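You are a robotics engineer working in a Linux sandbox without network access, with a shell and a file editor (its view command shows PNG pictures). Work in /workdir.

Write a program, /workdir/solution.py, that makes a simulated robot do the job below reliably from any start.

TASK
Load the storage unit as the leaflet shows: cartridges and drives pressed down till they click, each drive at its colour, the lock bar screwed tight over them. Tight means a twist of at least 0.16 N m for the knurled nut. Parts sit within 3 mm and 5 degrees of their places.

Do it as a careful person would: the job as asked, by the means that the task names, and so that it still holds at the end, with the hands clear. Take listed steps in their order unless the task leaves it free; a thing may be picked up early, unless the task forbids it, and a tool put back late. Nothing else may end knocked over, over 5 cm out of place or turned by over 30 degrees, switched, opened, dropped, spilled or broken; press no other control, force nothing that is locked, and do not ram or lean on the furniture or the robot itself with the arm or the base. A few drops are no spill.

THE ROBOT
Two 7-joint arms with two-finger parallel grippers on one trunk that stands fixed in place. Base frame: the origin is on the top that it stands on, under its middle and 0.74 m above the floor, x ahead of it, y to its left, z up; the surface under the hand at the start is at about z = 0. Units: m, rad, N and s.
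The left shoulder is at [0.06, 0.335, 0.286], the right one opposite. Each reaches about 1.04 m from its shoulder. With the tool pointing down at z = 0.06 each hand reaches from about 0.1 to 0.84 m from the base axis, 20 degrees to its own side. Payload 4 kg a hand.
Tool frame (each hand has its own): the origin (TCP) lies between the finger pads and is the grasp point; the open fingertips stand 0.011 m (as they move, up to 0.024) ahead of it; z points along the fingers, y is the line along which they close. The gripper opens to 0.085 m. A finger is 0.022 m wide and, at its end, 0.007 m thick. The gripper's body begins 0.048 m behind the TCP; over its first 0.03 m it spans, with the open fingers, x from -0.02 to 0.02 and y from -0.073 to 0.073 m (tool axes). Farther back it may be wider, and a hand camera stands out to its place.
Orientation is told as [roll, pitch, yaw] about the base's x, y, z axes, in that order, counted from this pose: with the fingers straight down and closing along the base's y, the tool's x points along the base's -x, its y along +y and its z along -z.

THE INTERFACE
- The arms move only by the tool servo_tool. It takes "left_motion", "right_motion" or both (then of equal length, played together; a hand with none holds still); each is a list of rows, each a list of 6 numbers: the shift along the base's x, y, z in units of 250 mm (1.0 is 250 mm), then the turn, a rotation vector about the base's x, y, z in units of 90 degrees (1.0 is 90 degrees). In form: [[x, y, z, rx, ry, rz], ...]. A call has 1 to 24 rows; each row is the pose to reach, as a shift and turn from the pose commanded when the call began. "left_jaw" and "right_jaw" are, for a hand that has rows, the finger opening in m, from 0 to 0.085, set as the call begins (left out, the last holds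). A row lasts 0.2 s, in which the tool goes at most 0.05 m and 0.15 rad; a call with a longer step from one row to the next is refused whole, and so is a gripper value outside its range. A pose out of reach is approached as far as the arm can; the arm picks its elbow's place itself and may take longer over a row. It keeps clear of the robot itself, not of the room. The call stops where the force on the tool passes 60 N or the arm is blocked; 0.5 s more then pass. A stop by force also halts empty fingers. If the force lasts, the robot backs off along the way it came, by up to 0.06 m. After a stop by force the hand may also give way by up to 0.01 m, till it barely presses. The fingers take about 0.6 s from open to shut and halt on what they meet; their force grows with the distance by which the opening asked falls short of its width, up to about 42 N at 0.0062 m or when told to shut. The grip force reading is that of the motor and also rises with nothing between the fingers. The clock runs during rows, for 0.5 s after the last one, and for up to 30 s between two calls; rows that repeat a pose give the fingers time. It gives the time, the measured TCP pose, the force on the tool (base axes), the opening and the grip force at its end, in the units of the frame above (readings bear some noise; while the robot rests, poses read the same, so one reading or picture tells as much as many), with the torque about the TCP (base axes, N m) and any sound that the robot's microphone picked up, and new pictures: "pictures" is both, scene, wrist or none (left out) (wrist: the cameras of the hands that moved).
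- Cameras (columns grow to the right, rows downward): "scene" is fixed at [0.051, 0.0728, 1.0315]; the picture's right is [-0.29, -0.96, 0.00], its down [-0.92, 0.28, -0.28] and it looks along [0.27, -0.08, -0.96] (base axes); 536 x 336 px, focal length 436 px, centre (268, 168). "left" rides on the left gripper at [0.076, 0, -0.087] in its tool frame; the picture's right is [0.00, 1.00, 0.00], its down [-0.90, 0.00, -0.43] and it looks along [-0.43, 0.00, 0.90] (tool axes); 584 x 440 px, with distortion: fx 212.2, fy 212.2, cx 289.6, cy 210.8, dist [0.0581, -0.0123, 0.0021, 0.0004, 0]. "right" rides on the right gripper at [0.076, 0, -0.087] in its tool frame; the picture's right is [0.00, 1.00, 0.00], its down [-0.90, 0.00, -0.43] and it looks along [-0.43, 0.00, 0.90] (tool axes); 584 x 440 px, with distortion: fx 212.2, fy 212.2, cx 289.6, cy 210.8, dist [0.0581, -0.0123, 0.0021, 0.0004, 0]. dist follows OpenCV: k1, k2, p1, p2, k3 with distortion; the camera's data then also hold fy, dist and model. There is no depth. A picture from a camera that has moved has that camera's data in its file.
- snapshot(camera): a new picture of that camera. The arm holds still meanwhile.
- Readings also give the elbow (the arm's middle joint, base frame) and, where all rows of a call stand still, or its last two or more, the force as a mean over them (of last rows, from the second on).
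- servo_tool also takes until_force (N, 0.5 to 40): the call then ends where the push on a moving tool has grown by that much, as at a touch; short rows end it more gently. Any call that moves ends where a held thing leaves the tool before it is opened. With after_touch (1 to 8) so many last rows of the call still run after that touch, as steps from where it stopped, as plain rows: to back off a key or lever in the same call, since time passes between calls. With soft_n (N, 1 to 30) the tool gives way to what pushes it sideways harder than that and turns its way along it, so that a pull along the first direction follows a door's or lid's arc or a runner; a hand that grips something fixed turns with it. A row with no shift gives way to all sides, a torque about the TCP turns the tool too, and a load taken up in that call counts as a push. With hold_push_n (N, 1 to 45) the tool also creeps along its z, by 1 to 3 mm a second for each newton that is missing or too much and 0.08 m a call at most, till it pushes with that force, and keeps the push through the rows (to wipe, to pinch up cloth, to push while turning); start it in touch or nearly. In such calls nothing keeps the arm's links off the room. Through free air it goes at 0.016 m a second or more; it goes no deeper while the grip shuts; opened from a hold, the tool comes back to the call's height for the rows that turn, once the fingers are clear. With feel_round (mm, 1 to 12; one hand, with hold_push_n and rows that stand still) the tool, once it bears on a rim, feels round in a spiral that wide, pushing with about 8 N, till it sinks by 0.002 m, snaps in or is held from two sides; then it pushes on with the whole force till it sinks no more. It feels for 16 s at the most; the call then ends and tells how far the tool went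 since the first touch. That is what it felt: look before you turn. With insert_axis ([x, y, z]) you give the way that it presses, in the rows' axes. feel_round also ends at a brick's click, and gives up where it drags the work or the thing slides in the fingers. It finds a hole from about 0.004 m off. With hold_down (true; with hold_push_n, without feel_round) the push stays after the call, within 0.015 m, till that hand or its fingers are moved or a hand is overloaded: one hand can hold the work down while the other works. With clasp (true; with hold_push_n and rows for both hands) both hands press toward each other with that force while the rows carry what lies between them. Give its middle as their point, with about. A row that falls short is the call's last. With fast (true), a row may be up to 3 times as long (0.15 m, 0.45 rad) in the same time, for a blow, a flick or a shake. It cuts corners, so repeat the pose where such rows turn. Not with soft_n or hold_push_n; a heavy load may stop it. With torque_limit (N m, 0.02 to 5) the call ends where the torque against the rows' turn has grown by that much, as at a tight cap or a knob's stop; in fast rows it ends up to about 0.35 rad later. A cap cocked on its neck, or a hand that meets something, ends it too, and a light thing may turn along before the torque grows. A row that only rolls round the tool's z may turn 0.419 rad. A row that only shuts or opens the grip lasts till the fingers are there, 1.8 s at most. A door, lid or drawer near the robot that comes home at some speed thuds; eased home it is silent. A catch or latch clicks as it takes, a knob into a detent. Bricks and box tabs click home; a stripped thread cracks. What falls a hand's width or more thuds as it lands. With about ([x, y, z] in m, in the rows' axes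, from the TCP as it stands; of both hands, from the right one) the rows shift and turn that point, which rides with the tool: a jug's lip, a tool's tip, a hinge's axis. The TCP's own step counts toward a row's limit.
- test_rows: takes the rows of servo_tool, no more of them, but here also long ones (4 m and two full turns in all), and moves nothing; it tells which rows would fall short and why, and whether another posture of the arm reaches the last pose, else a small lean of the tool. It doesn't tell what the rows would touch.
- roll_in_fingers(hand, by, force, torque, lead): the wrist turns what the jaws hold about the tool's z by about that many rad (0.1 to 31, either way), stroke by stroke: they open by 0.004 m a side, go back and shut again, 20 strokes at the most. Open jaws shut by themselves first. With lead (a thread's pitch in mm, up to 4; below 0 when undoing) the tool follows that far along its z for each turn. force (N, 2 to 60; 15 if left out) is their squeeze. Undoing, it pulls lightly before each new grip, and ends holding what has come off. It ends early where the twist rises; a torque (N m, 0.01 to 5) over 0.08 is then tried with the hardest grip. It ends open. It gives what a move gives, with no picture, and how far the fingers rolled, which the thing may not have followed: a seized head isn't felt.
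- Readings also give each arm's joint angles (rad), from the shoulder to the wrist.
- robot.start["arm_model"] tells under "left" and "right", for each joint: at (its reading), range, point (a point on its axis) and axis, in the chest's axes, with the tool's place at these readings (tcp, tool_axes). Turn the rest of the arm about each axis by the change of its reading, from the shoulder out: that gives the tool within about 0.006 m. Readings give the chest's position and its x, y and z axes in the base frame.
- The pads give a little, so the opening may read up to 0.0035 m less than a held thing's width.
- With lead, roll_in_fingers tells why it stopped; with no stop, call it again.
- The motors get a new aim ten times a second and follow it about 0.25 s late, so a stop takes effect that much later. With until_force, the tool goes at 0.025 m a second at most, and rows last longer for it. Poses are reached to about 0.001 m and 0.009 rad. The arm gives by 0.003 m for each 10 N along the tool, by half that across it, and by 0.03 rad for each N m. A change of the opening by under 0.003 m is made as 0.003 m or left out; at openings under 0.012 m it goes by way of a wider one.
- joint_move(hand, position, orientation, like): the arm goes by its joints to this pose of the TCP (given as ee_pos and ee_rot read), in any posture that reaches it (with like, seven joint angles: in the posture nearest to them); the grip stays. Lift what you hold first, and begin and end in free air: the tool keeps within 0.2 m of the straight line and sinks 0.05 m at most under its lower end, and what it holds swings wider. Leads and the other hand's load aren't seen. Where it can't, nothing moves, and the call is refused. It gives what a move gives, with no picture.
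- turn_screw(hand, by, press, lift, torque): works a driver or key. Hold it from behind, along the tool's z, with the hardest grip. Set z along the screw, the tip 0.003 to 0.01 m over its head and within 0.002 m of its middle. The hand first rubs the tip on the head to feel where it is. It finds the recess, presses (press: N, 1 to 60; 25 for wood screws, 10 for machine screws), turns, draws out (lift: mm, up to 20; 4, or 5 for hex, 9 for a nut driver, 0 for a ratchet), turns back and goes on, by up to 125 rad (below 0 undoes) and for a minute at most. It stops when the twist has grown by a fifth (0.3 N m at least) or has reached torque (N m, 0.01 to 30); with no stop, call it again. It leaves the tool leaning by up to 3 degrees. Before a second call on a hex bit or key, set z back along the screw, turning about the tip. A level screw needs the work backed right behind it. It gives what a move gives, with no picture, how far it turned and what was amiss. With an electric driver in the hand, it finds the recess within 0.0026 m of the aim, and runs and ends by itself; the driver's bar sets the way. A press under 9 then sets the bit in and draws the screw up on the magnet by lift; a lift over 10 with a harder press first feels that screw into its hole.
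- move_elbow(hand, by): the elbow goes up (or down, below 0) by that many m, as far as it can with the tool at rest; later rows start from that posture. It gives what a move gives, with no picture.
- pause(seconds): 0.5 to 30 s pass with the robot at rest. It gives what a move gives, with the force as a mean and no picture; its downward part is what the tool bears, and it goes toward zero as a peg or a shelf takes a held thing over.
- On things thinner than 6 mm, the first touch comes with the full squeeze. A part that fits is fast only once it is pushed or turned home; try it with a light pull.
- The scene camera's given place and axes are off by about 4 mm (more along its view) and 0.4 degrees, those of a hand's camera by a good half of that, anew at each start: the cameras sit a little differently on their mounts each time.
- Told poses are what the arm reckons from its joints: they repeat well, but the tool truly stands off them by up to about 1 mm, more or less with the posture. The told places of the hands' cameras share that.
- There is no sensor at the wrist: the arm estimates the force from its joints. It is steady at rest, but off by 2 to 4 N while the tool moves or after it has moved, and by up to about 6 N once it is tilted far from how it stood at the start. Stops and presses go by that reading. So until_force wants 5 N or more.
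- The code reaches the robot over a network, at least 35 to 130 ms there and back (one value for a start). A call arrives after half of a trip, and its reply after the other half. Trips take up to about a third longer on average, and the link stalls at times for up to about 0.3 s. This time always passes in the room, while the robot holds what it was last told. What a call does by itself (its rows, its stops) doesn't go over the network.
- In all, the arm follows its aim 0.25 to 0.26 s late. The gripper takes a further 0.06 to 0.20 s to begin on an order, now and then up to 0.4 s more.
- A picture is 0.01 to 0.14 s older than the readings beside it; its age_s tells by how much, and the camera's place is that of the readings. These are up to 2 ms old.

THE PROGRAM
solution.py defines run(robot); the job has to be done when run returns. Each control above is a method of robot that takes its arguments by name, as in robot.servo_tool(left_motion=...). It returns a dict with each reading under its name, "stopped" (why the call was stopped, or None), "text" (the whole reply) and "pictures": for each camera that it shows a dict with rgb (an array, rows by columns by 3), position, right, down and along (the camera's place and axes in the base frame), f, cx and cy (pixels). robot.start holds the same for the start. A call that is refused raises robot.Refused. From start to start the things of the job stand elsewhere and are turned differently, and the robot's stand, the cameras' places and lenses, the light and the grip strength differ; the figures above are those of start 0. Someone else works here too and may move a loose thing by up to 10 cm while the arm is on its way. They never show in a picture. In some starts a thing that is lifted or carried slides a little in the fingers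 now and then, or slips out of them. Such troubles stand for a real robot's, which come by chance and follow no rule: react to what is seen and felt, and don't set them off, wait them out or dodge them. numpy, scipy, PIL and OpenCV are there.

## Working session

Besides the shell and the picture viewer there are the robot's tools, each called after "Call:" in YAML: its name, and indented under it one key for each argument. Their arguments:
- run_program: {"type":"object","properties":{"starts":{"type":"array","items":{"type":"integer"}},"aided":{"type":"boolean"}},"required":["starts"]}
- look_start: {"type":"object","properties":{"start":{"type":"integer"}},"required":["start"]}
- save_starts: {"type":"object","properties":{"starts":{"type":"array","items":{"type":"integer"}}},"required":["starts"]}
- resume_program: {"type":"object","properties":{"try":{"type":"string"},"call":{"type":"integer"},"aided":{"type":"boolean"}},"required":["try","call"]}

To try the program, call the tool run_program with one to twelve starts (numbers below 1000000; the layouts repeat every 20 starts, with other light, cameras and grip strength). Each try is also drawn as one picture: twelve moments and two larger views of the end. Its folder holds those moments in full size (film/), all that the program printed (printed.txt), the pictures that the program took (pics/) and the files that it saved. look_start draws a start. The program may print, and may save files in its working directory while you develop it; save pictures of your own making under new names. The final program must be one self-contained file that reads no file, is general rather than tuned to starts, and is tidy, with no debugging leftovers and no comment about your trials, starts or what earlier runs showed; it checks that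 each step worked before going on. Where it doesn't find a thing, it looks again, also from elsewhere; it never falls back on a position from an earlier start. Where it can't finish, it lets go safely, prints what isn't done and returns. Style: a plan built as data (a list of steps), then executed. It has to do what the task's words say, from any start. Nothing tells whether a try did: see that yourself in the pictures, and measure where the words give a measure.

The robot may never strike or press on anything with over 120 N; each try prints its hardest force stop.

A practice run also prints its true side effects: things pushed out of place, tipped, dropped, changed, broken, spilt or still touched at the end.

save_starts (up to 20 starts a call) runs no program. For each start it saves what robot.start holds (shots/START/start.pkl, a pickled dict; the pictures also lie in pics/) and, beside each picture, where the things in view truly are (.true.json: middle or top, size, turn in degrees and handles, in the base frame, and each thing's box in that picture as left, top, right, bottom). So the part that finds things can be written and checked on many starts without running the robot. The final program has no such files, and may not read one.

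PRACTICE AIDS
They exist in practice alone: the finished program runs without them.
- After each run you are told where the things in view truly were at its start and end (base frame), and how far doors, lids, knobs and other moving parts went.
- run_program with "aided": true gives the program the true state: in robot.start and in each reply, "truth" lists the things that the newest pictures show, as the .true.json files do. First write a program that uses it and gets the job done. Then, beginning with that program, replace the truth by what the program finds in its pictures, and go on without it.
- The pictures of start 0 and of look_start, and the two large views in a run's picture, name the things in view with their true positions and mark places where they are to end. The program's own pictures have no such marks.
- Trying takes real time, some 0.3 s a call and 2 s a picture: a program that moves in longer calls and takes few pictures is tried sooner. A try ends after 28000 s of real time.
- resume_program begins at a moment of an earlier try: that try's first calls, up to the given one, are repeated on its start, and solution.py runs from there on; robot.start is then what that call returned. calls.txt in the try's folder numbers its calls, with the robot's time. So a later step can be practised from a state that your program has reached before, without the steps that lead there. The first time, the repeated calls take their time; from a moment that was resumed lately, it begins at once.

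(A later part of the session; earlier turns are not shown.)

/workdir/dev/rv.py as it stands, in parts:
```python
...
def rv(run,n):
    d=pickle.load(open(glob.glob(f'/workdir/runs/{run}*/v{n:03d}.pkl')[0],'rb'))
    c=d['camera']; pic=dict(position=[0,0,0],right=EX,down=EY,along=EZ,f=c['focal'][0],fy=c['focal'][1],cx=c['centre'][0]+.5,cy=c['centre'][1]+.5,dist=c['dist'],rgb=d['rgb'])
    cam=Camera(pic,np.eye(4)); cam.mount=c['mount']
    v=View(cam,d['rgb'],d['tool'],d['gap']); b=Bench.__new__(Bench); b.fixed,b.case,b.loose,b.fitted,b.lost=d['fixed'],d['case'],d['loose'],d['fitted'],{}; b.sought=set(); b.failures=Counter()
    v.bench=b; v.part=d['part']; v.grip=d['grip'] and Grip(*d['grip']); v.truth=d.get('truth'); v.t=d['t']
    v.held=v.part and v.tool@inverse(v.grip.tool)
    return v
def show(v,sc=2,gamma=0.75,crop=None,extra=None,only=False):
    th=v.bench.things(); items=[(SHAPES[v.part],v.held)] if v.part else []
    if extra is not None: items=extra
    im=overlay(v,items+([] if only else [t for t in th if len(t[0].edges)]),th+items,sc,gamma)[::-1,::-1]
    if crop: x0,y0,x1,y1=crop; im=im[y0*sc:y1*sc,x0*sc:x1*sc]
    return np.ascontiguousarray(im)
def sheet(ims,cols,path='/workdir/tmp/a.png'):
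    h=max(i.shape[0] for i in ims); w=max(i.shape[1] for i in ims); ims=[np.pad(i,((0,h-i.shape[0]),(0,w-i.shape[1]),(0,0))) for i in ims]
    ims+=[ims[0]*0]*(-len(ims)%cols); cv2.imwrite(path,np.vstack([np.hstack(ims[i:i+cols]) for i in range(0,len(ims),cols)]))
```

Call:
run_program:
  starts: [400,401,402,403,404,405,406,407]
  aided: true

```text
start 400: the program ran to its end; ended at 2055 s after 1137 calls; force stops 0; side effects: none; picture: runs/034_start400/film.png
truly, at the start (base frame, m): lock bar middle [0.28, -0.25, 0.02], turned -90.0 degrees; green drive caddy middle [0.355, 0.186, 0.064], turned -90.0 degrees; red drive caddy middle [0.355, 0.29, 0.064], turned -90.0 degrees; blue drive caddy middle [0.355, 0.134, 0.064], turned -90.0 degrees; yellow drive caddy middle [0.355, 0.238, 0.064], turned -90.0 degrees; fan cartridge middle [0.45, -0.128, 0.019], turned -77.0 degrees; power cartridge middle [0.458, -0.287, 0.022], turned -54.0 degrees; knurled nut middle [0.214, 0.111, 0.013], turned -146.0 degrees; knurled nut middle [0.156, 0.144, 0.007], turned 46.0 degrees; storage case middle [0.355, -0.03, 0.078], turned -90.0 degrees; beige job board middle [0.355, -0.03, 0.008], turned -90.0 degrees; storage unit leaflet middle [0.63, -0.03, 0.133], turned -90.0 degrees
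truly, at the end (base frame, m): lock bar middle [0.355, -0.03, 0.138], turned -90.0 degrees; green drive caddy middle [0.355, 0.006, 0.074], turned -90.0 degrees; red drive caddy middle [0.355, -0.018, 0.074], turned -90.0 degrees; blue drive caddy middle [0.355, -0.042, 0.074], turned -90.0 degrees; yellow drive caddy middle [0.355, -0.066, 0.074], turned -90.0 degrees; fan cartridge middle [0.355, 0.062, 0.068], turned 90.0 degrees; power cartridge middle [0.355, -0.122, 0.068], turned 90.0 degrees; knurled nut middle [0.355, 0.03, 0.154], turned -149.0 degrees; knurled nut middle [0.355, -0.09, 0.154], turned -67.0 degrees; storage case middle [0.355, -0.03, 0.078], turned -90.0 degrees; beige job board middle [0.355, -0.03, 0.008], turned -90.0 degrees; storage unit leaflet middle [0.63, -0.03, 0.133], turned -90.0 degrees
power*:ok fan*:ok green*:ok red*:ok blue*:ok yellow*:ok bar:ok nut 1*:ok nut 2*:ok

start 401: the program ran to its end; ended at 1102 s after 700 calls; force stops 0; side effects: none; picture: runs/034_start401/film.png
truly, at the start (base frame, m): lock bar middle [0.28, -0.25, 0.02], turned -90.0 degrees; green drive caddy middle [0.355, 0.186, 0.064], turned -90.0 degrees; red drive caddy middle [0.355, 0.29, 0.064], turned -90.0 degrees; blue drive caddy middle [0.355, 0.134, 0.064], turned -90.0 degrees; yellow drive caddy middle [0.355, 0.238, 0.064], turned -90.0 degrees; fan cartridge middle [0.452, -0.141, 0.019], turned -85.0 degrees; power cartridge middle [0.458, -0.324, 0.022], turned -81.0 degrees; knurled nut middle [0.269, 0.276, 0.013], turned -107.0 degrees; knurled nut middle [0.227, 0.083, 0.013], turned -36.0 degrees; storage case middle [0.355, -0.03, 0.078], turned -90.0 degrees; storage unit leaflet middle [0.63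, -0.03, 0.133], turned -90.0 degrees; beige job board middle [0.355, -0.03, 0.008], turned -90.0 degrees
truly, at the end (base frame, m): lock bar middle [0.355, -0.03, 0.138], turned -90.0 degrees; green drive caddy middle [0.355, 0.006, 0.074], turned -90.0 degrees; red drive caddy middle [0.355, -0.018, 0.074], turned -90.0 degrees; blue drive caddy middle [0.355, -0.042, 0.074], turned -90.0 degrees; yellow drive caddy middle [0.355, -0.066, 0.074], turned -90.0 degrees; fan cartridge middle [0.355, 0.062, 0.068], turned 90.0 degrees; power cartridge middle [0.355, -0.122, 0.068], turned 90.0 degrees; knurled nut middle [0.355, -0.09, 0.154], turned -84.0 degrees; knurled nut middle [0.355, 0.03, 0.154], turned -36.0 degrees; storage case middle [0.355, -0.03, 0.078], turned -90.0 degrees; beige job board middle [0.355, -0.03, 0.008], turned -90.0 degrees; storage unit leaflet middle [0.63, -0.03, 0.133], turned -90.0 degrees
power:ok fan*:ok green*:ok red*:ok blue*:ok yellow:ok bar*:ok nut 1*:ok nut 2*:ok

start 402: the program ran to its end; ended at 1714 s after 1038 calls; force stops 0; side effects: none; picture: runs/034_start402/film.png
truly, at the start (base frame, m): lock bar middle [0.28, -0.25, 0.02], turned -90.0 degrees; green drive caddy middle [0.355, 0.186, 0.064], turned -90.0 degrees; red drive caddy middle [0.355, 0.29, 0.064], turned -90.0 degrees; blue drive caddy middle [0.355, 0.134, 0.064], turned -90.0 degrees; yellow drive caddy middle [0.355, 0.238, 0.064], turned -90.0 degrees; fan cartridge middle [0.466, -0.153, 0.019], turned 33.0 degrees; power cartridge middle [0.46, -0.308, 0.022], turned -79.0 degrees; knurled nut middle [0.233, -0.112, 0.013], turned -166.0 degrees; knurled nut middle [0.225, 0.03, 0.013], turned -109.0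 degrees; storage case middle [0.355, -0.03, 0.078], turned -90.0 degrees; storage unit leaflet middle [0.63, -0.03, 0.133], turned -90.0 degrees; beige job board middle [0.355, -0.03, 0.008], turned -90.0 degrees
truly, at the end (base frame, m): lock bar middle [0.354, -0.03, 0.138], turned -90.0 degrees; green drive caddy middle [0.354, 0.006, 0.074], turned -90.0 degrees; red drive caddy middle [0.354, -0.018, 0.074], turned -90.0 degrees; blue drive caddy middle [0.354, -0.042, 0.074], turned 90.0 degrees; yellow drive caddy middle [0.354, -0.066, 0.074], turned 90.0 degrees; fan cartridge middle [0.355, 0.062, 0.068], turned -90.0 degrees; power cartridge middle [0.354, -0.122, 0.068], turned 90.0 degrees; knurled nut middle [0.354, -0.09, 0.154], turned -163.0 degrees; knurled nut middle [0.355, 0.03, 0.154], turned -112.0 degrees; storage case middle [0.354, -0.03, 0.078], turned -90.0 degrees; beige job board middle [0.355, -0.03, 0.008], turned -90.0 degrees; storage unit leaflet middle [0.63, -0.03, 0.133], turned -90.0 degrees
power*:ok fan*:ok green:ok red*:ok blue*:ok yellow*:ok bar*:ok nut 1*:ok nut 2:ok

start 403: the program ran to its end; ended at 1877 s after 1024 calls; force stops 0; side effects: none; picture: runs/034_start403/film.png
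truly, at the start (base frame, m): lock bar middle [0.28, -0.2, 0.02], turned -90.0 degrees; green drive caddy middle [0.355, 0.236, 0.064], turned -90.0 degrees; red drive caddy middle [0.355, 0.34, 0.064], turned -90.0 degrees; blue drive caddy middle [0.355, 0.184, 0.064], turned -90.0 degrees; yellow drive caddy middle [0.355, 0.288, 0.064], turned -90.0 degrees; fan cartridge middle [0.39, -0.16, 0.058], turned -90.0 degrees; power cartridge middle [0.334, -0.271, 0.058], turned 24.0 degrees; knurled nut middle [0.287, 0.169, 0.013], turned 155.0 degrees; knurled nut middle [0.284, 0.328, 0.013], turned -171.0 degrees; storage case middle [0.355, 0.02, 0.078], turned -90.0 degrees; beige job board middle [0.355, 0.02, 0.008], turned -90.0 degrees; storage unit leaflet middle [0.63, 0.02, 0.133], turned -90.0 degrees
truly, at the end (base frame, m): lock bar middle [0.354, 0.019, 0.138], turned -90.0 degrees; green drive caddy middle [0.354, 0.056, 0.074], turned -90.0 degrees; red drive caddy middle [0.354, 0.032, 0.074], turned -90.0 degrees; blue drive caddy middle [0.354, 0.008, 0.074], turned -91.0 degrees; yellow drive caddy middle [0.354, -0.016, 0.074], turned -90.0 degrees; fan cartridge middle [0.355, 0.112, 0.068], turned -90.0 degrees; power cartridge middle [0.354, -0.072, 0.068], turned 90.0 degrees; knurled nut middle [0.329, 0.075, 0.093], turned -23.0 degrees; knurled nut middle [0.355, 0.08, 0.154], turned -109.0 degrees; storage case middle [0.354, 0.02, 0.078], turned -90.0 degrees; beige job board middle [0.355, 0.02, 0.008], turned -90.0 degrees; storage unit leaflet middle [0.63, 0.02, 0.133], turned -90.0 degrees
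power*:ok fan*:ok green*:ok red*:ok blue*:ok yellow*:ok bar*:ok nut 1*:ok nut 2:FAIL

start 404: the program ran to its end; ended at 1206 s after 708 calls; force stops 0; side effects: none; picture: runs/034_start404/film.png
truly, at the start (base frame, m): lock bar middle [0.28, -0.25, 0.02], turned -90.0 degrees; green drive caddy middle [0.355, 0.186, 0.064], turned -90.0 degrees; red drive caddy middle [0.355, 0.29, 0.064], turned -90.0 degrees; blue drive caddy middle [0.355, 0.134, 0.064], turned -90.0 degrees; yellow drive caddy middle [0.355, 0.238, 0.064], turned -90.0 degrees; fan cartridge middle [0.452, -0.133, 0.019], turned 70.0 degrees; power cartridge middle [0.39, -0.3, 0.058], turned -90.0 degrees; knurled nut middle [0.115, -0.023, 0.007], turned -165.0 degrees; knurled nut middle [0.23, 0.242, 0.013], turned -23.0 degrees; storage case middle [0.355, -0.03, 0.078], turned -90.0 degrees; beige job board middle [0.355, -0.03, 0.008], turned -90.0 degrees; storage unit leaflet middle [0.631, -0.008, 0.133], turned -90.0 degrees
truly, at the end (base frame, m): lock bar middle [0.355, -0.029, 0.138], turned -90.0 degrees; green drive caddy middle [0.355, 0.006, 0.074], turned -90.0 degrees; red drive caddy middle [0.355, -0.018, 0.074], turned -90.0 degrees; blue drive caddy middle [0.355, -0.042, 0.074], turned -90.0 degrees; yellow drive caddy middle [0.355, -0.066, 0.074], turned -90.0 degrees; fan cartridge middle [0.355, 0.062, 0.068], turned -90.0 degrees; power cartridge middle [0.355, -0.122, 0.068], turned -90.0 degrees; knurled nut middle [0.355, 0.03, 0.154], turned 155.0 degrees; knurled nut middle [0.355, -0.09, 0.154], turned 55.0 degrees; storage case middle [0.355, -0.03, 0.078], turned -90.0 degrees; beige job board middle [0.355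, -0.03, 0.008], turned -90.0 degrees; storage unit leaflet middle [0.631, -0.008, 0.133], turned -90.0 degrees
power*:ok fan*:ok green*:ok red:ok blue*:ok yellow:ok bar*:ok nut 1:ok nut 2*:ok

start 405: the program crashed; ended at 981 s after 483 calls; force stops 0; side effects: store green is still touched; picture: runs/034_start405/film.png
truly, at the start (base frame, m): lock bar middle [0.23, -0.3, 0.02], turned -90.0 degrees; green drive caddy middle [0.305, 0.136, 0.064], turned -90.0 degrees; red drive caddy middle [0.305, 0.24, 0.064], turned -90.0 degrees; blue drive caddy middle [0.305, 0.084, 0.064], turned -90.0 degrees; yellow drive caddy middle [0.305, 0.188, 0.064], turned -90.0 degrees; fan cartridge middle [0.398, -0.183, 0.019], turned -78.0 degrees; power cartridge middle [0.411, -0.326, 0.022], turned 78.0 degrees; knurled nut middle [0.135, 0.093, 0.009], turned 116.0 degrees; knurled nut middle [0.182, -0.142, 0.013], turned 178.0 degrees; storage unit leaflet middle [0.58, -0.08, 0.133], turned -90.0 degrees; storage case middle [0.305, -0.08, 0.078], turned -90.0 degrees; beige job board middle [0.305, -0.08, 0.008], turned -90.0 degrees
truly, at the end (base frame, m): lock bar middle [0.23, -0.3, 0.02], turned -90.0 degrees; green drive caddy middle [0.308, -0.044, 0.137], turned -90.0 degrees; red drive caddy middle [0.305, 0.24, 0.064], turned -90.0 degrees; blue drive caddy middle [0.305, 0.084, 0.064], turned -90.0 degrees; yellow drive caddy middle [0.305, 0.188, 0.064], turned -90.0 degrees; fan cartridge middle [0.305, 0.012, 0.068], turned 90.0 degrees; power cartridge middle [0.305, -0.172, 0.068], turned -90.0 degrees; knurled nut middle [0.135, 0.093, 0.009], turned 116.0 degrees; knurled nut middle [0.182, -0.142, 0.013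], turned 178.0 degrees; storage case middle [0.305, -0.08, 0.078], turned -90.0 degrees; beige job board middle [0.305, -0.08, 0.008], turned -90.0 degrees; storage unit leaflet middle [0.58, -0.08, 0.133], turned -90.0 degrees
Traceback (most recent call last):
  File "solution.py", line 2154, in run
    hands.let_go()
    ~~~~~~~~~~~~^^
  File "solution.py", line 1961, in let_go
    self.arm.touch(shifted(self.arm.tool, -self.arm.tool[2, 3] * EZ), TOUCH)
    ~~~~~~~~~~~~~~^^^^^^^^^^^^^^^^^^^^^^^^^^^^^^^^^^^^^^^^^^^^^^^^^^^^^^^^^^
  File "solution.py", line 1145, in touch
    return self.move(target, 5 * MM, until_force=force)
           ~~~~~~~~~^^^^^^^^^^^^^^^^^^^^^^^^^^^^^^^^^^^
  File "solution.py", line 1122, in move
    self.mind_elbow(target)
    ~~~~~~~~~~~~~~~^^^^^^^^
  File "solution.py", line 1118, in mind_elbow
    raise Trouble(f"the {self.side} elbow has no room")
<run_path>.Trouble: the right elbow has no room

start 406: the program ran to its end; ended at 1926 s after 1077 calls; force stops 0; side effects: none; picture: runs/034_start406/film.png
truly, at the start (base frame, m): lock bar middle [0.23, -0.35, 0.02], turned -90.0 degrees; green drive caddy middle [0.305, 0.086, 0.064], turned -90.0 degrees; red drive caddy middle [0.305, 0.19, 0.064], turned -90.0 degrees; blue drive caddy middle [0.305, 0.034, 0.064], turned -90.0 degrees; yellow drive caddy middle [0.305, 0.138, 0.064], turned -90.0 degrees; fan cartridge middle [0.407, -0.254, 0.019], turned 113.0 degrees; power cartridge middle [0.374, -0.456, 0.022], turned 13.0 degrees; knurled nut middle [0.233, 0.083, 0.013], turned -130.0 degrees; knurled nut middle [0.137, 0.078, 0.01], turned 125.0 degrees; storage unit leaflet middle [0.58, -0.13, 0.133], turned -90.0 degrees; storage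 case middle [0.305, -0.13, 0.078], turned -90.0 degrees; beige job board middle [0.305, -0.13, 0.008], turned -90.0 degrees
truly, at the end (base frame, m): lock bar middle [0.304, -0.129, 0.138], turned -90.0 degrees; green drive caddy middle [0.304, -0.094, 0.074], turned -90.0 degrees; red drive caddy middle [0.304, -0.118, 0.074], turned -90.0 degrees; blue drive caddy middle [0.305, -0.142, 0.074], turned -90.0 degrees; yellow drive caddy middle [0.305, -0.166, 0.074], turned -90.0 degrees; fan cartridge middle [0.304, -0.038, 0.068], turned 90.0 degrees; power cartridge middle [0.305, -0.222, 0.068], turned 90.0 degrees; knurled nut middle [0.304, -0.07, 0.154], turned 160.0 degrees; knurled nut middle [0.334, -0.187, 0.093], turned 20.0 degrees; storage case middle [0.305, -0.13, 0.078], turned -90.0 degrees; storage unit leaflet middle [0.58, -0.13, 0.133], turned -90.0 degrees
power*:ok fan*:ok green*:ok red*:ok blue*:ok yellow*:ok bar*:ok nut 1*:ok nut 2*:FAIL

start 407: the program ran to its end; ended at 1972 s after 1117 calls; force stops 0; side effects: none; picture: runs/034_start407/film.png
truly, at the start (base frame, m): lock bar middle [0.28, -0.25, 0.02], turned -90.0 degrees; green drive caddy middle [0.355, 0.186, 0.064], turned -90.0 degrees; red drive caddy middle [0.355, 0.29, 0.064], turned -90.0 degrees; blue drive caddy middle [0.355, 0.134, 0.064], turned -90.0 degrees; yellow drive caddy middle [0.355, 0.238, 0.064], turned -90.0 degrees; fan cartridge middle [0.453, -0.14, 0.019], turned 71.0 degrees; power cartridge middle [0.39, -0.3, 0.058], turned -90.0 degrees; knurled nut middle [0.226, 0.013, 0.013], turned -54.0 degrees; knurled nut middle [0.15, -0.055, 0.007], turned 36.0 degrees; storage case middle [0.355, -0.03, 0.078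], turned -90.0 degrees; storage unit leaflet middle [0.63, -0.03, 0.133], turned -90.0 degrees; beige job board middle [0.355, -0.03, 0.008], turned -90.0 degrees
truly, at the end (base frame, m): lock bar middle [0.355, -0.03, 0.138], turned -90.0 degrees; green drive caddy middle [0.355, 0.006, 0.074], turned -90.0 degrees; red drive caddy middle [0.355, -0.018, 0.074], turned -90.0 degrees; blue drive caddy middle [0.355, -0.042, 0.074], turned -90.0 degrees; yellow drive caddy middle [0.355, -0.066, 0.074], turned -90.0 degrees; fan cartridge middle [0.355, 0.062, 0.068], turned -90.0 degrees; power cartridge middle [0.355, -0.122, 0.068], turned -90.0 degrees; knurled nut middle [0.355, 0.03, 0.154], turned -51.0 degrees; knurled nut middle [0.321, -0.087, 0.093], turned 104.0 degrees; storage case middle [0.355, -0.03, 0.078], turned -90.0 degrees; beige job board middle [0.355, -0.03, 0.008], turned -90.0 degrees; storage unit leaflet middle [0.63, -0.03, 0.133], turned -90.0 degrees
power*:ok fan*:ok green*:ok red:ok blue*:ok yellow*:ok bar*:ok nut 1*:ok nut 2*:FAIL
```

```bash
cd /workdir && cp tmp/sol_v8_final.py solution.py; awk '/DROP green/{f=1} f' runs/034_start405/log.txt | grep -v "guess\|refresh" | cut -c1-200 | head -70
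```

```text
559s c267 p48 DROP green [1.3 0.034 4.0] [-0.333 2.2 -1.3]
559s c267 p48 PRINT green: it slipped out of the fingers
586s c280 p51 case [-1.3 -1.1 0.259] 0.321 -0.271 0.887
586s c280 p51 in place green [27.1 -0.630 56.3] 45.2 0.881 0.848
586s c280 p51 STOCK green not [[[0.290 -0.044 0.114] 45]]
625s c292 p54 search green [[0.289 -0.045 0.114] 45.2]
642s c294 p54 move green right fit  [1 0] 2.0 0.082 [0.000 0.000 90.7] lift 0.246
645s c297 p56 search green None
678s c309 p59 search green [[0.290 -0.046 0.114] 45.1]
700s c311 p59 move green right fit  [0 0] 2.0 0.082 [0.000 0.000 90.7] lift 0.247
703s c314 p61 search blue [[0.305 0.087 0.073] 2.1]
703s c314 p61 search green None
742s c326 p64 search green [[0.290 -0.045 0.114] 45.3]
758s c328 p64 move green right fit  [0 0] 2.0 0.082 [0.000 0.000 90.7] lift 0.247
762s c331 p66 search blue [[0.305 0.087 0.073] 1.8]
762s c331 p66 search green None
802s c343 p69 search green [[0.290 -0.046 0.113] 44.9]
819s c345 p69 move green right fit  [1 0] 2.0 0.082 [0.000 0.000 90.7] lift 0.246
822s c348 p71 search blue [[0.304 0.086 0.073] 2.1]
836s c352 p71 reach True [-1.7 0.642 45.1]
836s c352 p71 gap 82.4 73.8
837s c353 p71 PRINT green: the fingers met something
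864s c365 p74 case [0.292 -0.290 -0.293] 0.027 -0.265 0.891
864s c365 p74 in place green [30.8 -0.405 59.3] 49.6 0.870 0.861
864s c365 p74 STOCK green not [[[0.291 -0.044 0.114] 49]]
903s c377 p77 search green [[0.290 -0.045 0.113] 49.8]
928s c379 p77 move green right fit  [2 45] 2.0 0.029 [39.4 0.000 99.2] lift 0.280
935s c384 p79 reach False [-0.519 0.134 -0.582]
936s c385 p79 gap 15.2 15.0
942s c389 p80 hold green [-1.1 -0.044 0.025] [0.040 -0.755 0.106] 0.771
942s c389 p80 case [-0.598 -1.0 0.107] 0.134 -0.375 0.955
942s c389 p80 aim 88.6 1.2
948s c393 p81 hold green [-0.464 -0.114 0.248] [0.019 -0.144 0.133] 0.923
948s c393 p81 case [0.286 0.806 0.042] 0.176 -0.098 0.922
948s c393 p81 aim 1.0 0.418
952s c398 p81 lowered [-0.506 36.2 84.2] 
959s c399 p81 STOP stopped in row 3 (right hand): it sank and bears again, or is held from two sides; the commanded pose is now the measured one [0.354 -0.044 0.170] [0.435 -0.274 0.468] [-0.100 -1.9 
959s c399 p81 elbow -0.026 [0.435 -0.274 0.468]
961s c400 p81 SHORT right hand out of reach, approached as far as the arm can row 1
961s c400 p81 elbow -0.026 [0.379 -0.177 0.513]
962s c401 p81 SHORT right hand out of reach, approached as far as the arm can row 1
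962s c401 p81 elbow -0.026 [0.379 -0.177 0.513]
963s c402 p81 SHORT right hand out of reach, approached as far as the arm can row 1
963s c402 p81 PRINT green: the right elbow has no room
963s c402 p81 elbow -0.085 [0.379 -0.177 0.513]
964s c403 p81 SHORT right hand out of reach, approached as far as the arm can row 1
964s c403 p81 elbow -0.085 [0.379 -0.177 0.513]
965s c404 p81 SHORT right hand out of reach, approached as far as the arm can row 1
965s c404 p81 elbow -0.085 [0.379 -0.177 0.513]
966s c405 p81 SHORT right hand out of reach, approached as far as the arm can row 1
966s c405 p81 PRINT green: the right elbow has no room
966s c405 p81 elbow -0.085 [0.379 -0.177 0.513]
967s c406 p81 SHORT right hand out of reach, approached as far as the arm can row 1
967s c406 p81 elbow -0.085 [0.379 -0.177 0.513]
968s c407 p81 SHORT right hand out of reach, approached as far as the arm can row 1
968s c407 p81 elbow -0.085 [0.379 -0.177 0.513]
969s c408 p81 SHORT right hand out of reach, approached as far as the arm can row 1
969s c408 p81 PRINT green: the right elbow has no room
969s c408 p81 elbow -0.085 [0.379 -0.177 0.513]
970s c409 p81 SHORT right hand out of reach, approached as far as the arm can row 1
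970s c409 p81 elbow -0.085 [0.379 -0.177 0.513]
971s c410 p81 SHORT right hand out of reach, approached as far as the arm can row 1
971s c410 p81 elbow -0.085 [0.379 -0.177 0.513]
972s c411 p81 SHORT right hand out of reach, approached as far as the arm can row 1
972s c411 p81 PRINT green: the right elbow has no room
972s c411 p81 elbow -0.085 [0.379 -0.177 0.513]
973s c412 p81 SHORT right hand out of reach, approached as far as the arm can row 1
973s c412 p81 elbow -0.085 [0.379 -0.177 0.513]
974s c413 p81 SHORT right hand out of reach, approached as far as the arm can row 1
974s c413 p81 elbow -0.085 [0.379 -0.177 0.513]
```

```bash
cd /workdir && for s in 400 401 402 403 404 406 407; do echo "== $s"; grep -h "STOCK\|PRINT\|STOP" runs/034_start$s/log.txt | grep -v "slipped out" | sed -E 's/^([0-9]+)s c[0-9]+ (p[0-9]+) /\2 /' | cut -c1-130 | uniq -c | sed 's/^ *//' ; done
```

```text
== 400
1 p25 STOCK power not [[[0.338 -0.122 0.112] 48]]
1 p30 PRINT power: the fingers met something
1 p33 STOCK power not [[[0.338 -0.122 0.111] 54]]
1 p54 STOCK fan not [[[0.340 0.062 0.113] 42]]
1 p59 PRINT fan: the fingers met something
1 p62 STOCK fan not [[[0.341 0.062 0.111] 59]]
1 p83 STOCK green not [[[0.347 0.007 0.136] 8]]
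1 p99 STOCK red not [[[0.369 -0.018 0.114] 48]]
1 p104 PRINT red: the fingers met something
1 p107 STOCK red not [[[0.369 -0.018 0.113] 50]]
1 p125 STOCK blue fitted [[[0.355 -0.042 0.074] 0]]
1 p133 STOCK yellow not [[[0.370 -0.066 0.115] 44]]
1 p138 PRINT yellow: the fingers met something
1 p141 STOCK yellow not [[[0.369 -0.066 0.114] 48]]
1 p146 STOP stopped in row 1 (right hand): the held thing left the tool; the commanded pose is now the measured one [0.429 -0.078 0.
1 p146 PRINT yellow: the fingers didn't close on it
1 p149 STOCK yellow not [[[0.368 -0.066 0.114] 59]]
1 p172 STOCK nut 1 fitted [[[0.355 0.030 0.154] 0] [[0.156 0.144 0.007] 0]]
1 p179 STOCK nut 2 not [[[0.355 0.030 0.154] 0] [[0.358 -0.097 0.153] 40]]
== 401
1 p33 STOCK fan not [[[0.348 0.055 0.134] 12]]
1 p48 STOCK green fitted [[[0.355 0.006 0.074] 0]]
1 p56 STOCK red fitted [[[0.355 -0.018 0.074] 0]]
1 p64 STOCK blue fitted [[[0.355 -0.042 0.074] 0]]
1 p78 STOCK bar fitted [[[0.355 -0.030 0.138] 0]]
1 p88 STOCK nut 1 not [[[0.269 0.276 0.013] 0] [[0.343 0.213 0.017] 90]]
1 p100 STOP stopped in row 3 (left hand): it sank and bears again, or is held from two sides; the commanded pose is now the measured
1 p107 STOCK nut 2 fitted [[[0.355 -0.090 0.154] 0] [[0.355 0.030 0.154] 0]]
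== 402
1 p25 STOCK power not [[[0.347 -0.121 0.131] 10]]
1 p46 STOCK fan not [[[0.370 0.061 0.114] 38]]
1 p59 PRINT fan: it doesn't go in
1 p63 STOCK fan not [[[0.470 0.351 0.058] 0]]
1 p79 STOP stopped in row 5 (left hand): the held thing left the tool; the commanded pose is now the measured one [0.355 0.289 0.223
1 p82 STOCK red not [[[0.349 0.290 0.068] 7]]
1 p92 STOCK red fitted [[[0.354 -0.018 0.075] 0]]
1 p100 STOCK blue not [[[0.339 -0.042 0.114] 45]]
1 p105 PRINT blue: the fingers met something
1 p108 STOCK blue not [[[0.340 -0.042 0.114] 49]]
1 p126 STOCK yellow not [[[0.339 -0.066 0.115] 42]]
1 p131 PRINT yellow: the fingers met something
1 p134 STOCK yellow not [[[0.340 -0.066 0.113] 50]]
1 p152 STOCK bar fitted [[[0.354 -0.030 0.138] 0]]
1 p160 STOCK nut 1 fitted [[[0.233 -0.112 0.013] 0] [[0.355 0.030 0.154] 0]]
1 p164 STOP stopped in row 3 (right hand): it sank and bears again, or is held from two sides; the commanded pose is now the measure
== 403
1 p23 STOCK power not [[[0.357 -0.064 0.131] 9]]
1 p38 STOCK fan not [[[0.369 0.112 0.111] 54]]
1 p53 STOCK green not [[[0.369 0.056 0.114] 48]]
1 p58 PRINT green: the fingers met something
1 p61 STOCK green not [[[0.368 0.056 0.113] 50]]
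1 p76 STOCK red not [[[0.353 -0.006 0.127] 46]]
1 p91 STOCK blue fitted [[[0.354 0.008 0.074] 0]]
1 p99 STOCK yellow not [[[0.368 -0.016 0.114] 48]]
1 p104 PRINT yellow: the fingers met something
1 p107 STOCK yellow not [[[0.368 -0.016 0.113] 51]]
1 p125 STOCK bar fitted [[[0.354 0.020 0.138] 0]]
1 p133 STOCK nut 1 not [[[0.329 0.075 0.093] 180] [[0.284 0.328 0.013] 0]]
1 p145 PRINT nut 1: there is no way to take it as it lies
1 p148 STOCK nut 1 not [[[0.329 0.075 0.093] 180] [[0.284 0.328 0.013] 0]]
1 p164 PRINT nut 2: there is no way to take it as it lies
1 p167 STOCK nut 2 not [[[0.329 0.075 0.093] 180] [[0.355 0.080 0.154] 0]]
== 404
1 p22 STOCK power not [[[0.372 -0.122 0.111] 52]]
1 p42 STOCK fan fitted [[[0.355 0.062 0.093] 0]]
1 p50 STOCK green not [[[0.340 0.006 0.114] 46]]
1 p55 PRINT green: the fingers met something
1 p58 STOCK green not [[[0.341 0.006 0.114] 49]]
1 p85 STOCK blue fitted [[[0.355 -0.042 0.075] 0]]
1 p98 STOCK bar fitted [[[0.355 -0.029 0.138] 0]]
1 p111 STOCK nut 2 fitted [[[0.355 0.030 0.154] 0] [[0.355 -0.090 0.154] 0]]
== 406
1 p25 STOCK power not [[[0.288 -0.222 0.111] 54]]
1 p49 STOCK fan not [[[0.319 -0.038 0.111] 51]]
1 p64 STOCK green fitted [[[0.305 -0.094 0.075] 0]]
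1 p72 STOCK red not [[[0.290 -0.118 0.114] 45]]
1 p77 PRINT red: the fingers met something
1 p80 STOCK red not [[[0.290 -0.118 0.113] 50]]
1 p98 STOCK blue fitted [[[0.304 -0.142 0.074] 0]]
1 p106 STOCK yellow not [[[0.319 -0.166 0.114] 47]]
1 p111 PRINT yellow: the fingers met something
1 p114 STOCK yellow not [[[0.319 -0.166 0.114] 50]]
1 p133 STOCK bar fitted [[[0.304 -0.129 0.138] 0]]
1 p141 STOCK nut 1 fitted [[[0.304 -0.070 0.154] 0] [[0.137 0.078 0.010] 30]]
1 p151 STOCK nut 2 not [[[0.304 -0.070 0.154] 0] [[0.334 -0.187 0.093] 180]]
== 407
1 p22 STOCK power fitted [[[0.355 -0.122 0.091] 0]]
1 p33 STOCK fan not [[[0.360 0.065 0.129] 7]]
1 p48 STOCK green fitted [[[0.355 0.006 0.074] 0]]
1 p61 STOCK blue not [[[0.355 -0.030 0.140] 22]]
1 p74 STOP stopped in row 6 (left hand): the held thing left the tool; the commanded pose is now the measured one [0.355 0.239 0.277
1 p77 STOCK yellow not [[[0.346 0.179 0.023] 90]]
1 p82 STOP stopped in row 1 (right hand): the held thing left the tool; the commanded pose is now the measured one [0.347 0.184 0.05
1 p85 STOCK yellow not [[[0.346 0.179 0.023] 90]]
1 p98 STOCK yellow not [[[0.370 -0.066 0.114] 47]]
1 p109 PRINT yellow: it doesn't go in
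1 p113 STOCK yellow not [[[0.351 -0.410 0.064] 0]]
1 p125 STOCK bar fitted [[[0.355 -0.030 0.138] 0]]
1 p133 STOCK nut 1 fitted [[[0.355 0.030 0.154] 0] [[0.150 -0.055 0.007] 0]]
1 p141 STOCK nut 2 not [[[0.355 0.030 0.154] 0] [[0.321 -0.087 0.093] 180]]
1 p144 PRINT nut 2: there is no way to take it as it lies
1 p147 STOCK nut 2 not [[[0.355 0.030 0.154] 0] [[0.321 -0.087 0.093] 180]]
1 p150 PRINT nut 2: there is no way to take it as it lies
1 p153 STOCK nut 2 not [[[0.355 0.030 0.154] 0] [[0.321 -0.087 0.093] 180]]
1 p156 PRINT nut 2: there is no way to take it as it lies
1 p159 STOCK nut 2 not [[[0.355 0.030 0.154] 0] [[0.321 -0.087 0.093] 180]]
1 p162 PRINT nut 2: there is no way to take it as it lies
1 p165 STOCK nut 2 not [[[0.355 0.030 0.154] 0] [[0.321 -0.087 0.093] 180]]
1 p168 PRINT nut 2: there is no way to take it as it lies
1 p171 STOCK nut 2 not [[[0.355 0.030 0.154] 0] [[0.321 -0.087 0.093] 180]]
1 p174 PRINT nut 2: there is no way to take it as it lies
1 p177 STOCK nut 2 not [[[0.355 0.030 0.154] 0] [[0.321 -0.087 0.093] 180]]
1 p180 PRINT nut 2: there is no way to take it as it lies
```

```bash
cd /workdir
grep -n "p56 \|p61 \|p71 " runs/034_start405/log.txt | cut -c1-170; python3 - <<'E'
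exec(open('/workdir/dev/rv.py').read())
a=[rv('034_start405',n) for n in (55,56,81)]
ims=[show(v,1) for v in a]
for run,n in (('034_start403',133),('034_start406',151),('034_start407',141)):
    vs=[rv(run,k) for k in (n-2,n-1,n)]
    ims+=[cv2.resize(np.ascontiguousarray(v.rgb[110:330,146:438,::-1].astype(np.uint8)),None,fx=2,fy=2,interpolation=cv2.INTER_CUBIC) for v in vs]
sheet(ims,3)
E
```

```text
184:645s c297 p56 refresh blue 2 [-6.1 0.387 9.0] 0.000 0.531 0.507 True
185:645s c297 p56 refresh nut 1 2 [2.8 4.3 -0.000] 0.000 0.859 0.987 True
186:645s c297 p56 refresh green 2 [0.000 0.000 0.000] 45.3 0.000 0.525 False
187:645s c297 p56 guess resting_guesses [0.276 -0.017 0.094] 90.0 False 0.000 0.926 0.725
188:645s c297 p56 guess resting_guesses [0.277 -0.058 0.074] 0.001 False 0.000 0.891 0.754
189:645s c297 p56 guess resting_guesses [0.286 -0.130 0.094] 90.0 True 0.282 0.731 0.895
190:645s c297 p56 guess resting_guesses [0.271 -0.118 0.094] 90.0 False 0.000 0.745 0.884
191:645s c297 p56 guess resting_guesses [0.298 -0.061 0.074] 0.001 False 0.000 0.712 0.885
192:645s c297 p56 guess resting_guesses [0.286 -0.008 0.094] 90.0 False 0.000 0.656 0.617
193:645s c297 p56 guess leaning_guesses [0.323 -0.062 0.075] 48.9 False 0.000 1.2 0.892
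194:645s c297 p56 guess leaning_guesses [0.279 -0.057 0.070] 10.1 False 0.000 1.1 0.852
195:645s c297 p56 guess leaning_guesses [0.312 -0.054 0.091] 49.2 False 0.000 1.1 0.889
196:645s c297 p56 guess leaning_guesses [0.278 -0.016 0.086] 70.2 False 0.000 1.1 0.827
197:645s c297 p56 guess leaning_guesses [0.296 -0.053 0.104] 47.0 False 0.000 1.1 0.931
198:645s c297 p56 guess leaning_guesses [0.274 -0.011 0.098] 55.2 False 0.000 1.1 0.792
199:645s c297 p56 search green None
222:703s c314 p61 refresh blue 2 [-2.3 0.320 -0.000] 0.000 0.443 0.432 True
223:703s c314 p61 guess resting_guesses [0.305 0.087 0.073] 2.1 False 0.791 1.4 0.872
224:703s c314 p61 guess resting_guesses [0.327 0.095 0.043] 90.0 True 0.513 1.1 0.619
225:703s c314 p61 guess resting_guesses [0.329 0.095 0.043] 90.0 True 0.548 1.0 0.492
226:703s c314 p61 guess resting_guesses [0.305 0.087 0.073] 180.0 True 0.574 0.812 0.011
227:703s c314 p61 guess leaning_guesses [0.308 0.088 0.064] 0.000 True 0.667 1.4 0.922
228:703s c314 p61 guess leaning_guesses [0.323 0.094 0.064] 64.5 False 0.479 0.643 0.644
229:703s c314 p61 guess leaning_guesses [0.323 0.094 0.062] 0.694 False 0.552 0.796 0.452
230:703s c314 p61 guess leaning_guesses [0.331 0.097 0.034] 66.0 False 0.000 1.3 0.755
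231:703s c314 p61 guess leaning_guesses [0.339 0.109 0.019] 16.0 False 0.000 1.2 0.928
232:703s c314 p61 guess leaning_guesses [0.333 0.095 0.043] 90.0 True 0.522 0.832 0.407
233:703s c314 p61 guess leaning_guesses [0.304 0.086 0.073] 180.0 True 0.586 0.830 0.018
234:703s c314 p61 guess leaning_guesses [0.324 0.093 0.067] 116.6 False 0.469 0.410 0.327
235:703s c314 p61 guess leaning_guesses [0.321 0.092 0.062] 178.4 False 0.551 0.438 -0.089
236:703s c314 p61 guess leaning_guesses [0.331 0.096 0.053] 110.0 False 0.557 0.608 0.458
237:703s c314 p61 guess leaning_guesses [0.339 0.109 0.019] 164.0 False 0.000 0.730 0.743
238:703s c314 p61 guess leaning_guesses [0.333 0.095 0.039] 70.3 False 0.000 0.905 0.597
239:703s c314 p61 search blue [[0.305 0.087 0.073] 2.1]
240:703s c314 p61 refresh nut 1 2 [2.8 5.2 -0.000] 0.000 0.955 1.0 True
241:703s c314 p61 refresh green 2 [0.000 0.000 0.000] 45.0 0.000 0.491 False
242:703s c314 p61 guess resting_guesses [0.277 -0.017 0.094] 90.0 False 0.000 0.942 0.732
243:703s c314 p61 guess resting_guesses [0.275 -0.052 0.074] 0.001 False 0.000 0.851 0.714
244:703s c314 p61 guess resting_guesses [0.263 -0.111 0.094] 90.0 True 0.356 0.710 0.795
245:703s c314 p61 guess resting_guesses [0.291 -0.060 0.074] 0.000 False 0.000 0.716 0.955
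246:703s c314 p61 guess resting_guesses [0.272 -0.119 0.094] 90.0 False 0.000 0.687 0.898
247:703s c314 p61 guess resting_guesses [0.304 -0.020 0.094] 90.0 False 0.000 0.668 0.604
248:703s c314 p61 guess leaning_guesses [0.293 -0.042 0.114] 47.0 False 0.000 1.2 0.848
249:703s c314 p61 guess leaning_guesses [0.273 -0.009 0.106] 53.5 False 0.000 1.1 0.797
250:703s c314 p61 guess leaning_guesses [0.277 -0.038 0.087] 19.5 False 0.000 1.1 0.772
251:703s c314 p61 guess leaning_guesses [0.321 -0.061 0.077] 49.6 False 0.000 1.1 0.882
252:703s c314 p61 guess leaning_guesses [0.307 -0.056 0.092] 47.6 False 0.000 1.1 0.919
253:703s c314 p61 guess leaning_guesses [0.271 -0.011 0.137] 36.9 False 0.359 -0.032 -0.105
254:703s c314 p61 search green None
333:822s c348 p71 refresh nut 1 2 [2.7 4.7 -0.000] 0.000 0.981 0.987 True
334:822s c348 p71 refresh blue 2 [-10.8 4.1 9.0] 0.000 0.492 0.485 True
335:822s c348 p71 guess resting_guesses [0.304 0.086 0.073] 2.1 False 0.793 1.3 0.877
336:822s c348 p71 guess resting_guesses [0.317 0.094 0.043] 90.0 True 0.531 1.1 0.490
337:822s c348 p71 guess resting_guesses [0.330 0.095 0.043] 90.0 True 0.589 0.954 0.394
338:822s c348 p71 guess resting_guesses [0.316 0.096 0.052] 90.0 True 0.494 0.668 0.628
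339:822s c348 p71 guess resting_guesses [0.305 0.087 0.064] 180.0 True 0.551 0.770 0.144
340:822s c348 p71 guess resting_guesses [0.318 0.094 0.043] 90.0 True 0.556 0.906 0.511
341:822s c348 p71 guess resting_guesses [0.327 0.095 0.043] 90.0 True 0.536 0.977 0.589
342:822s c348 p71 guess resting_guesses [0.312 0.093 0.052] 90.0 True 0.521 0.833 0.362
343:822s c348 p71 guess leaning_guesses [0.307 0.088 0.076] 6.6 False 0.653 1.2 0.815
344:822s c348 p71 guess leaning_guesses [0.323 0.095 0.063] 65.2 False 0.472 0.556 0.580
345:822s c348 p71 guess leaning_guesses [0.350 0.111 0.009] 14.2 False 0.000 1.3 0.925
346:822s c348 p71 guess leaning_guesses [0.330 0.095 0.039] 105.0 False 0.000 1.3 0.613
347:822s c348 p71 guess leaning_guesses [0.339 0.107 0.020] 8.4 False 0.000 1.3 0.923
348:822s c348 p71 guess leaning_guesses [0.309 0.089 0.074] 3.3 False 0.615 0.906 0.475
349:822s c348 p71 guess leaning_guesses [0.308 0.088 0.073] 177.0 False 0.665 0.681 0.040
350:822s c348 p71 guess leaning_guesses [0.323 0.092 0.063] 110.6 False 0.479 0.741 0.373
351:822s c348 p71 guess leaning_guesses [0.330 0.095 0.039] 75.0 False 0.000 0.927 0.586
352:822s c348 p71 guess leaning_guesses [0.313 0.094 0.034] 171.0 False 0.000 0.727 0.852
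353:822s c348 p71 search blue [[0.304 0.086 0.073] 2.1]
354:822s c348 p71 refresh green 2 [0.262 2.2 4.0] 43.1 0.693 0.638 False
355:836s c352 p71 reach True [-1.7 0.642 45.1]
356:836s c352 p71 gap 82.4 73.8
357:837s c353 p71 PRINT green: the fingers met something
```

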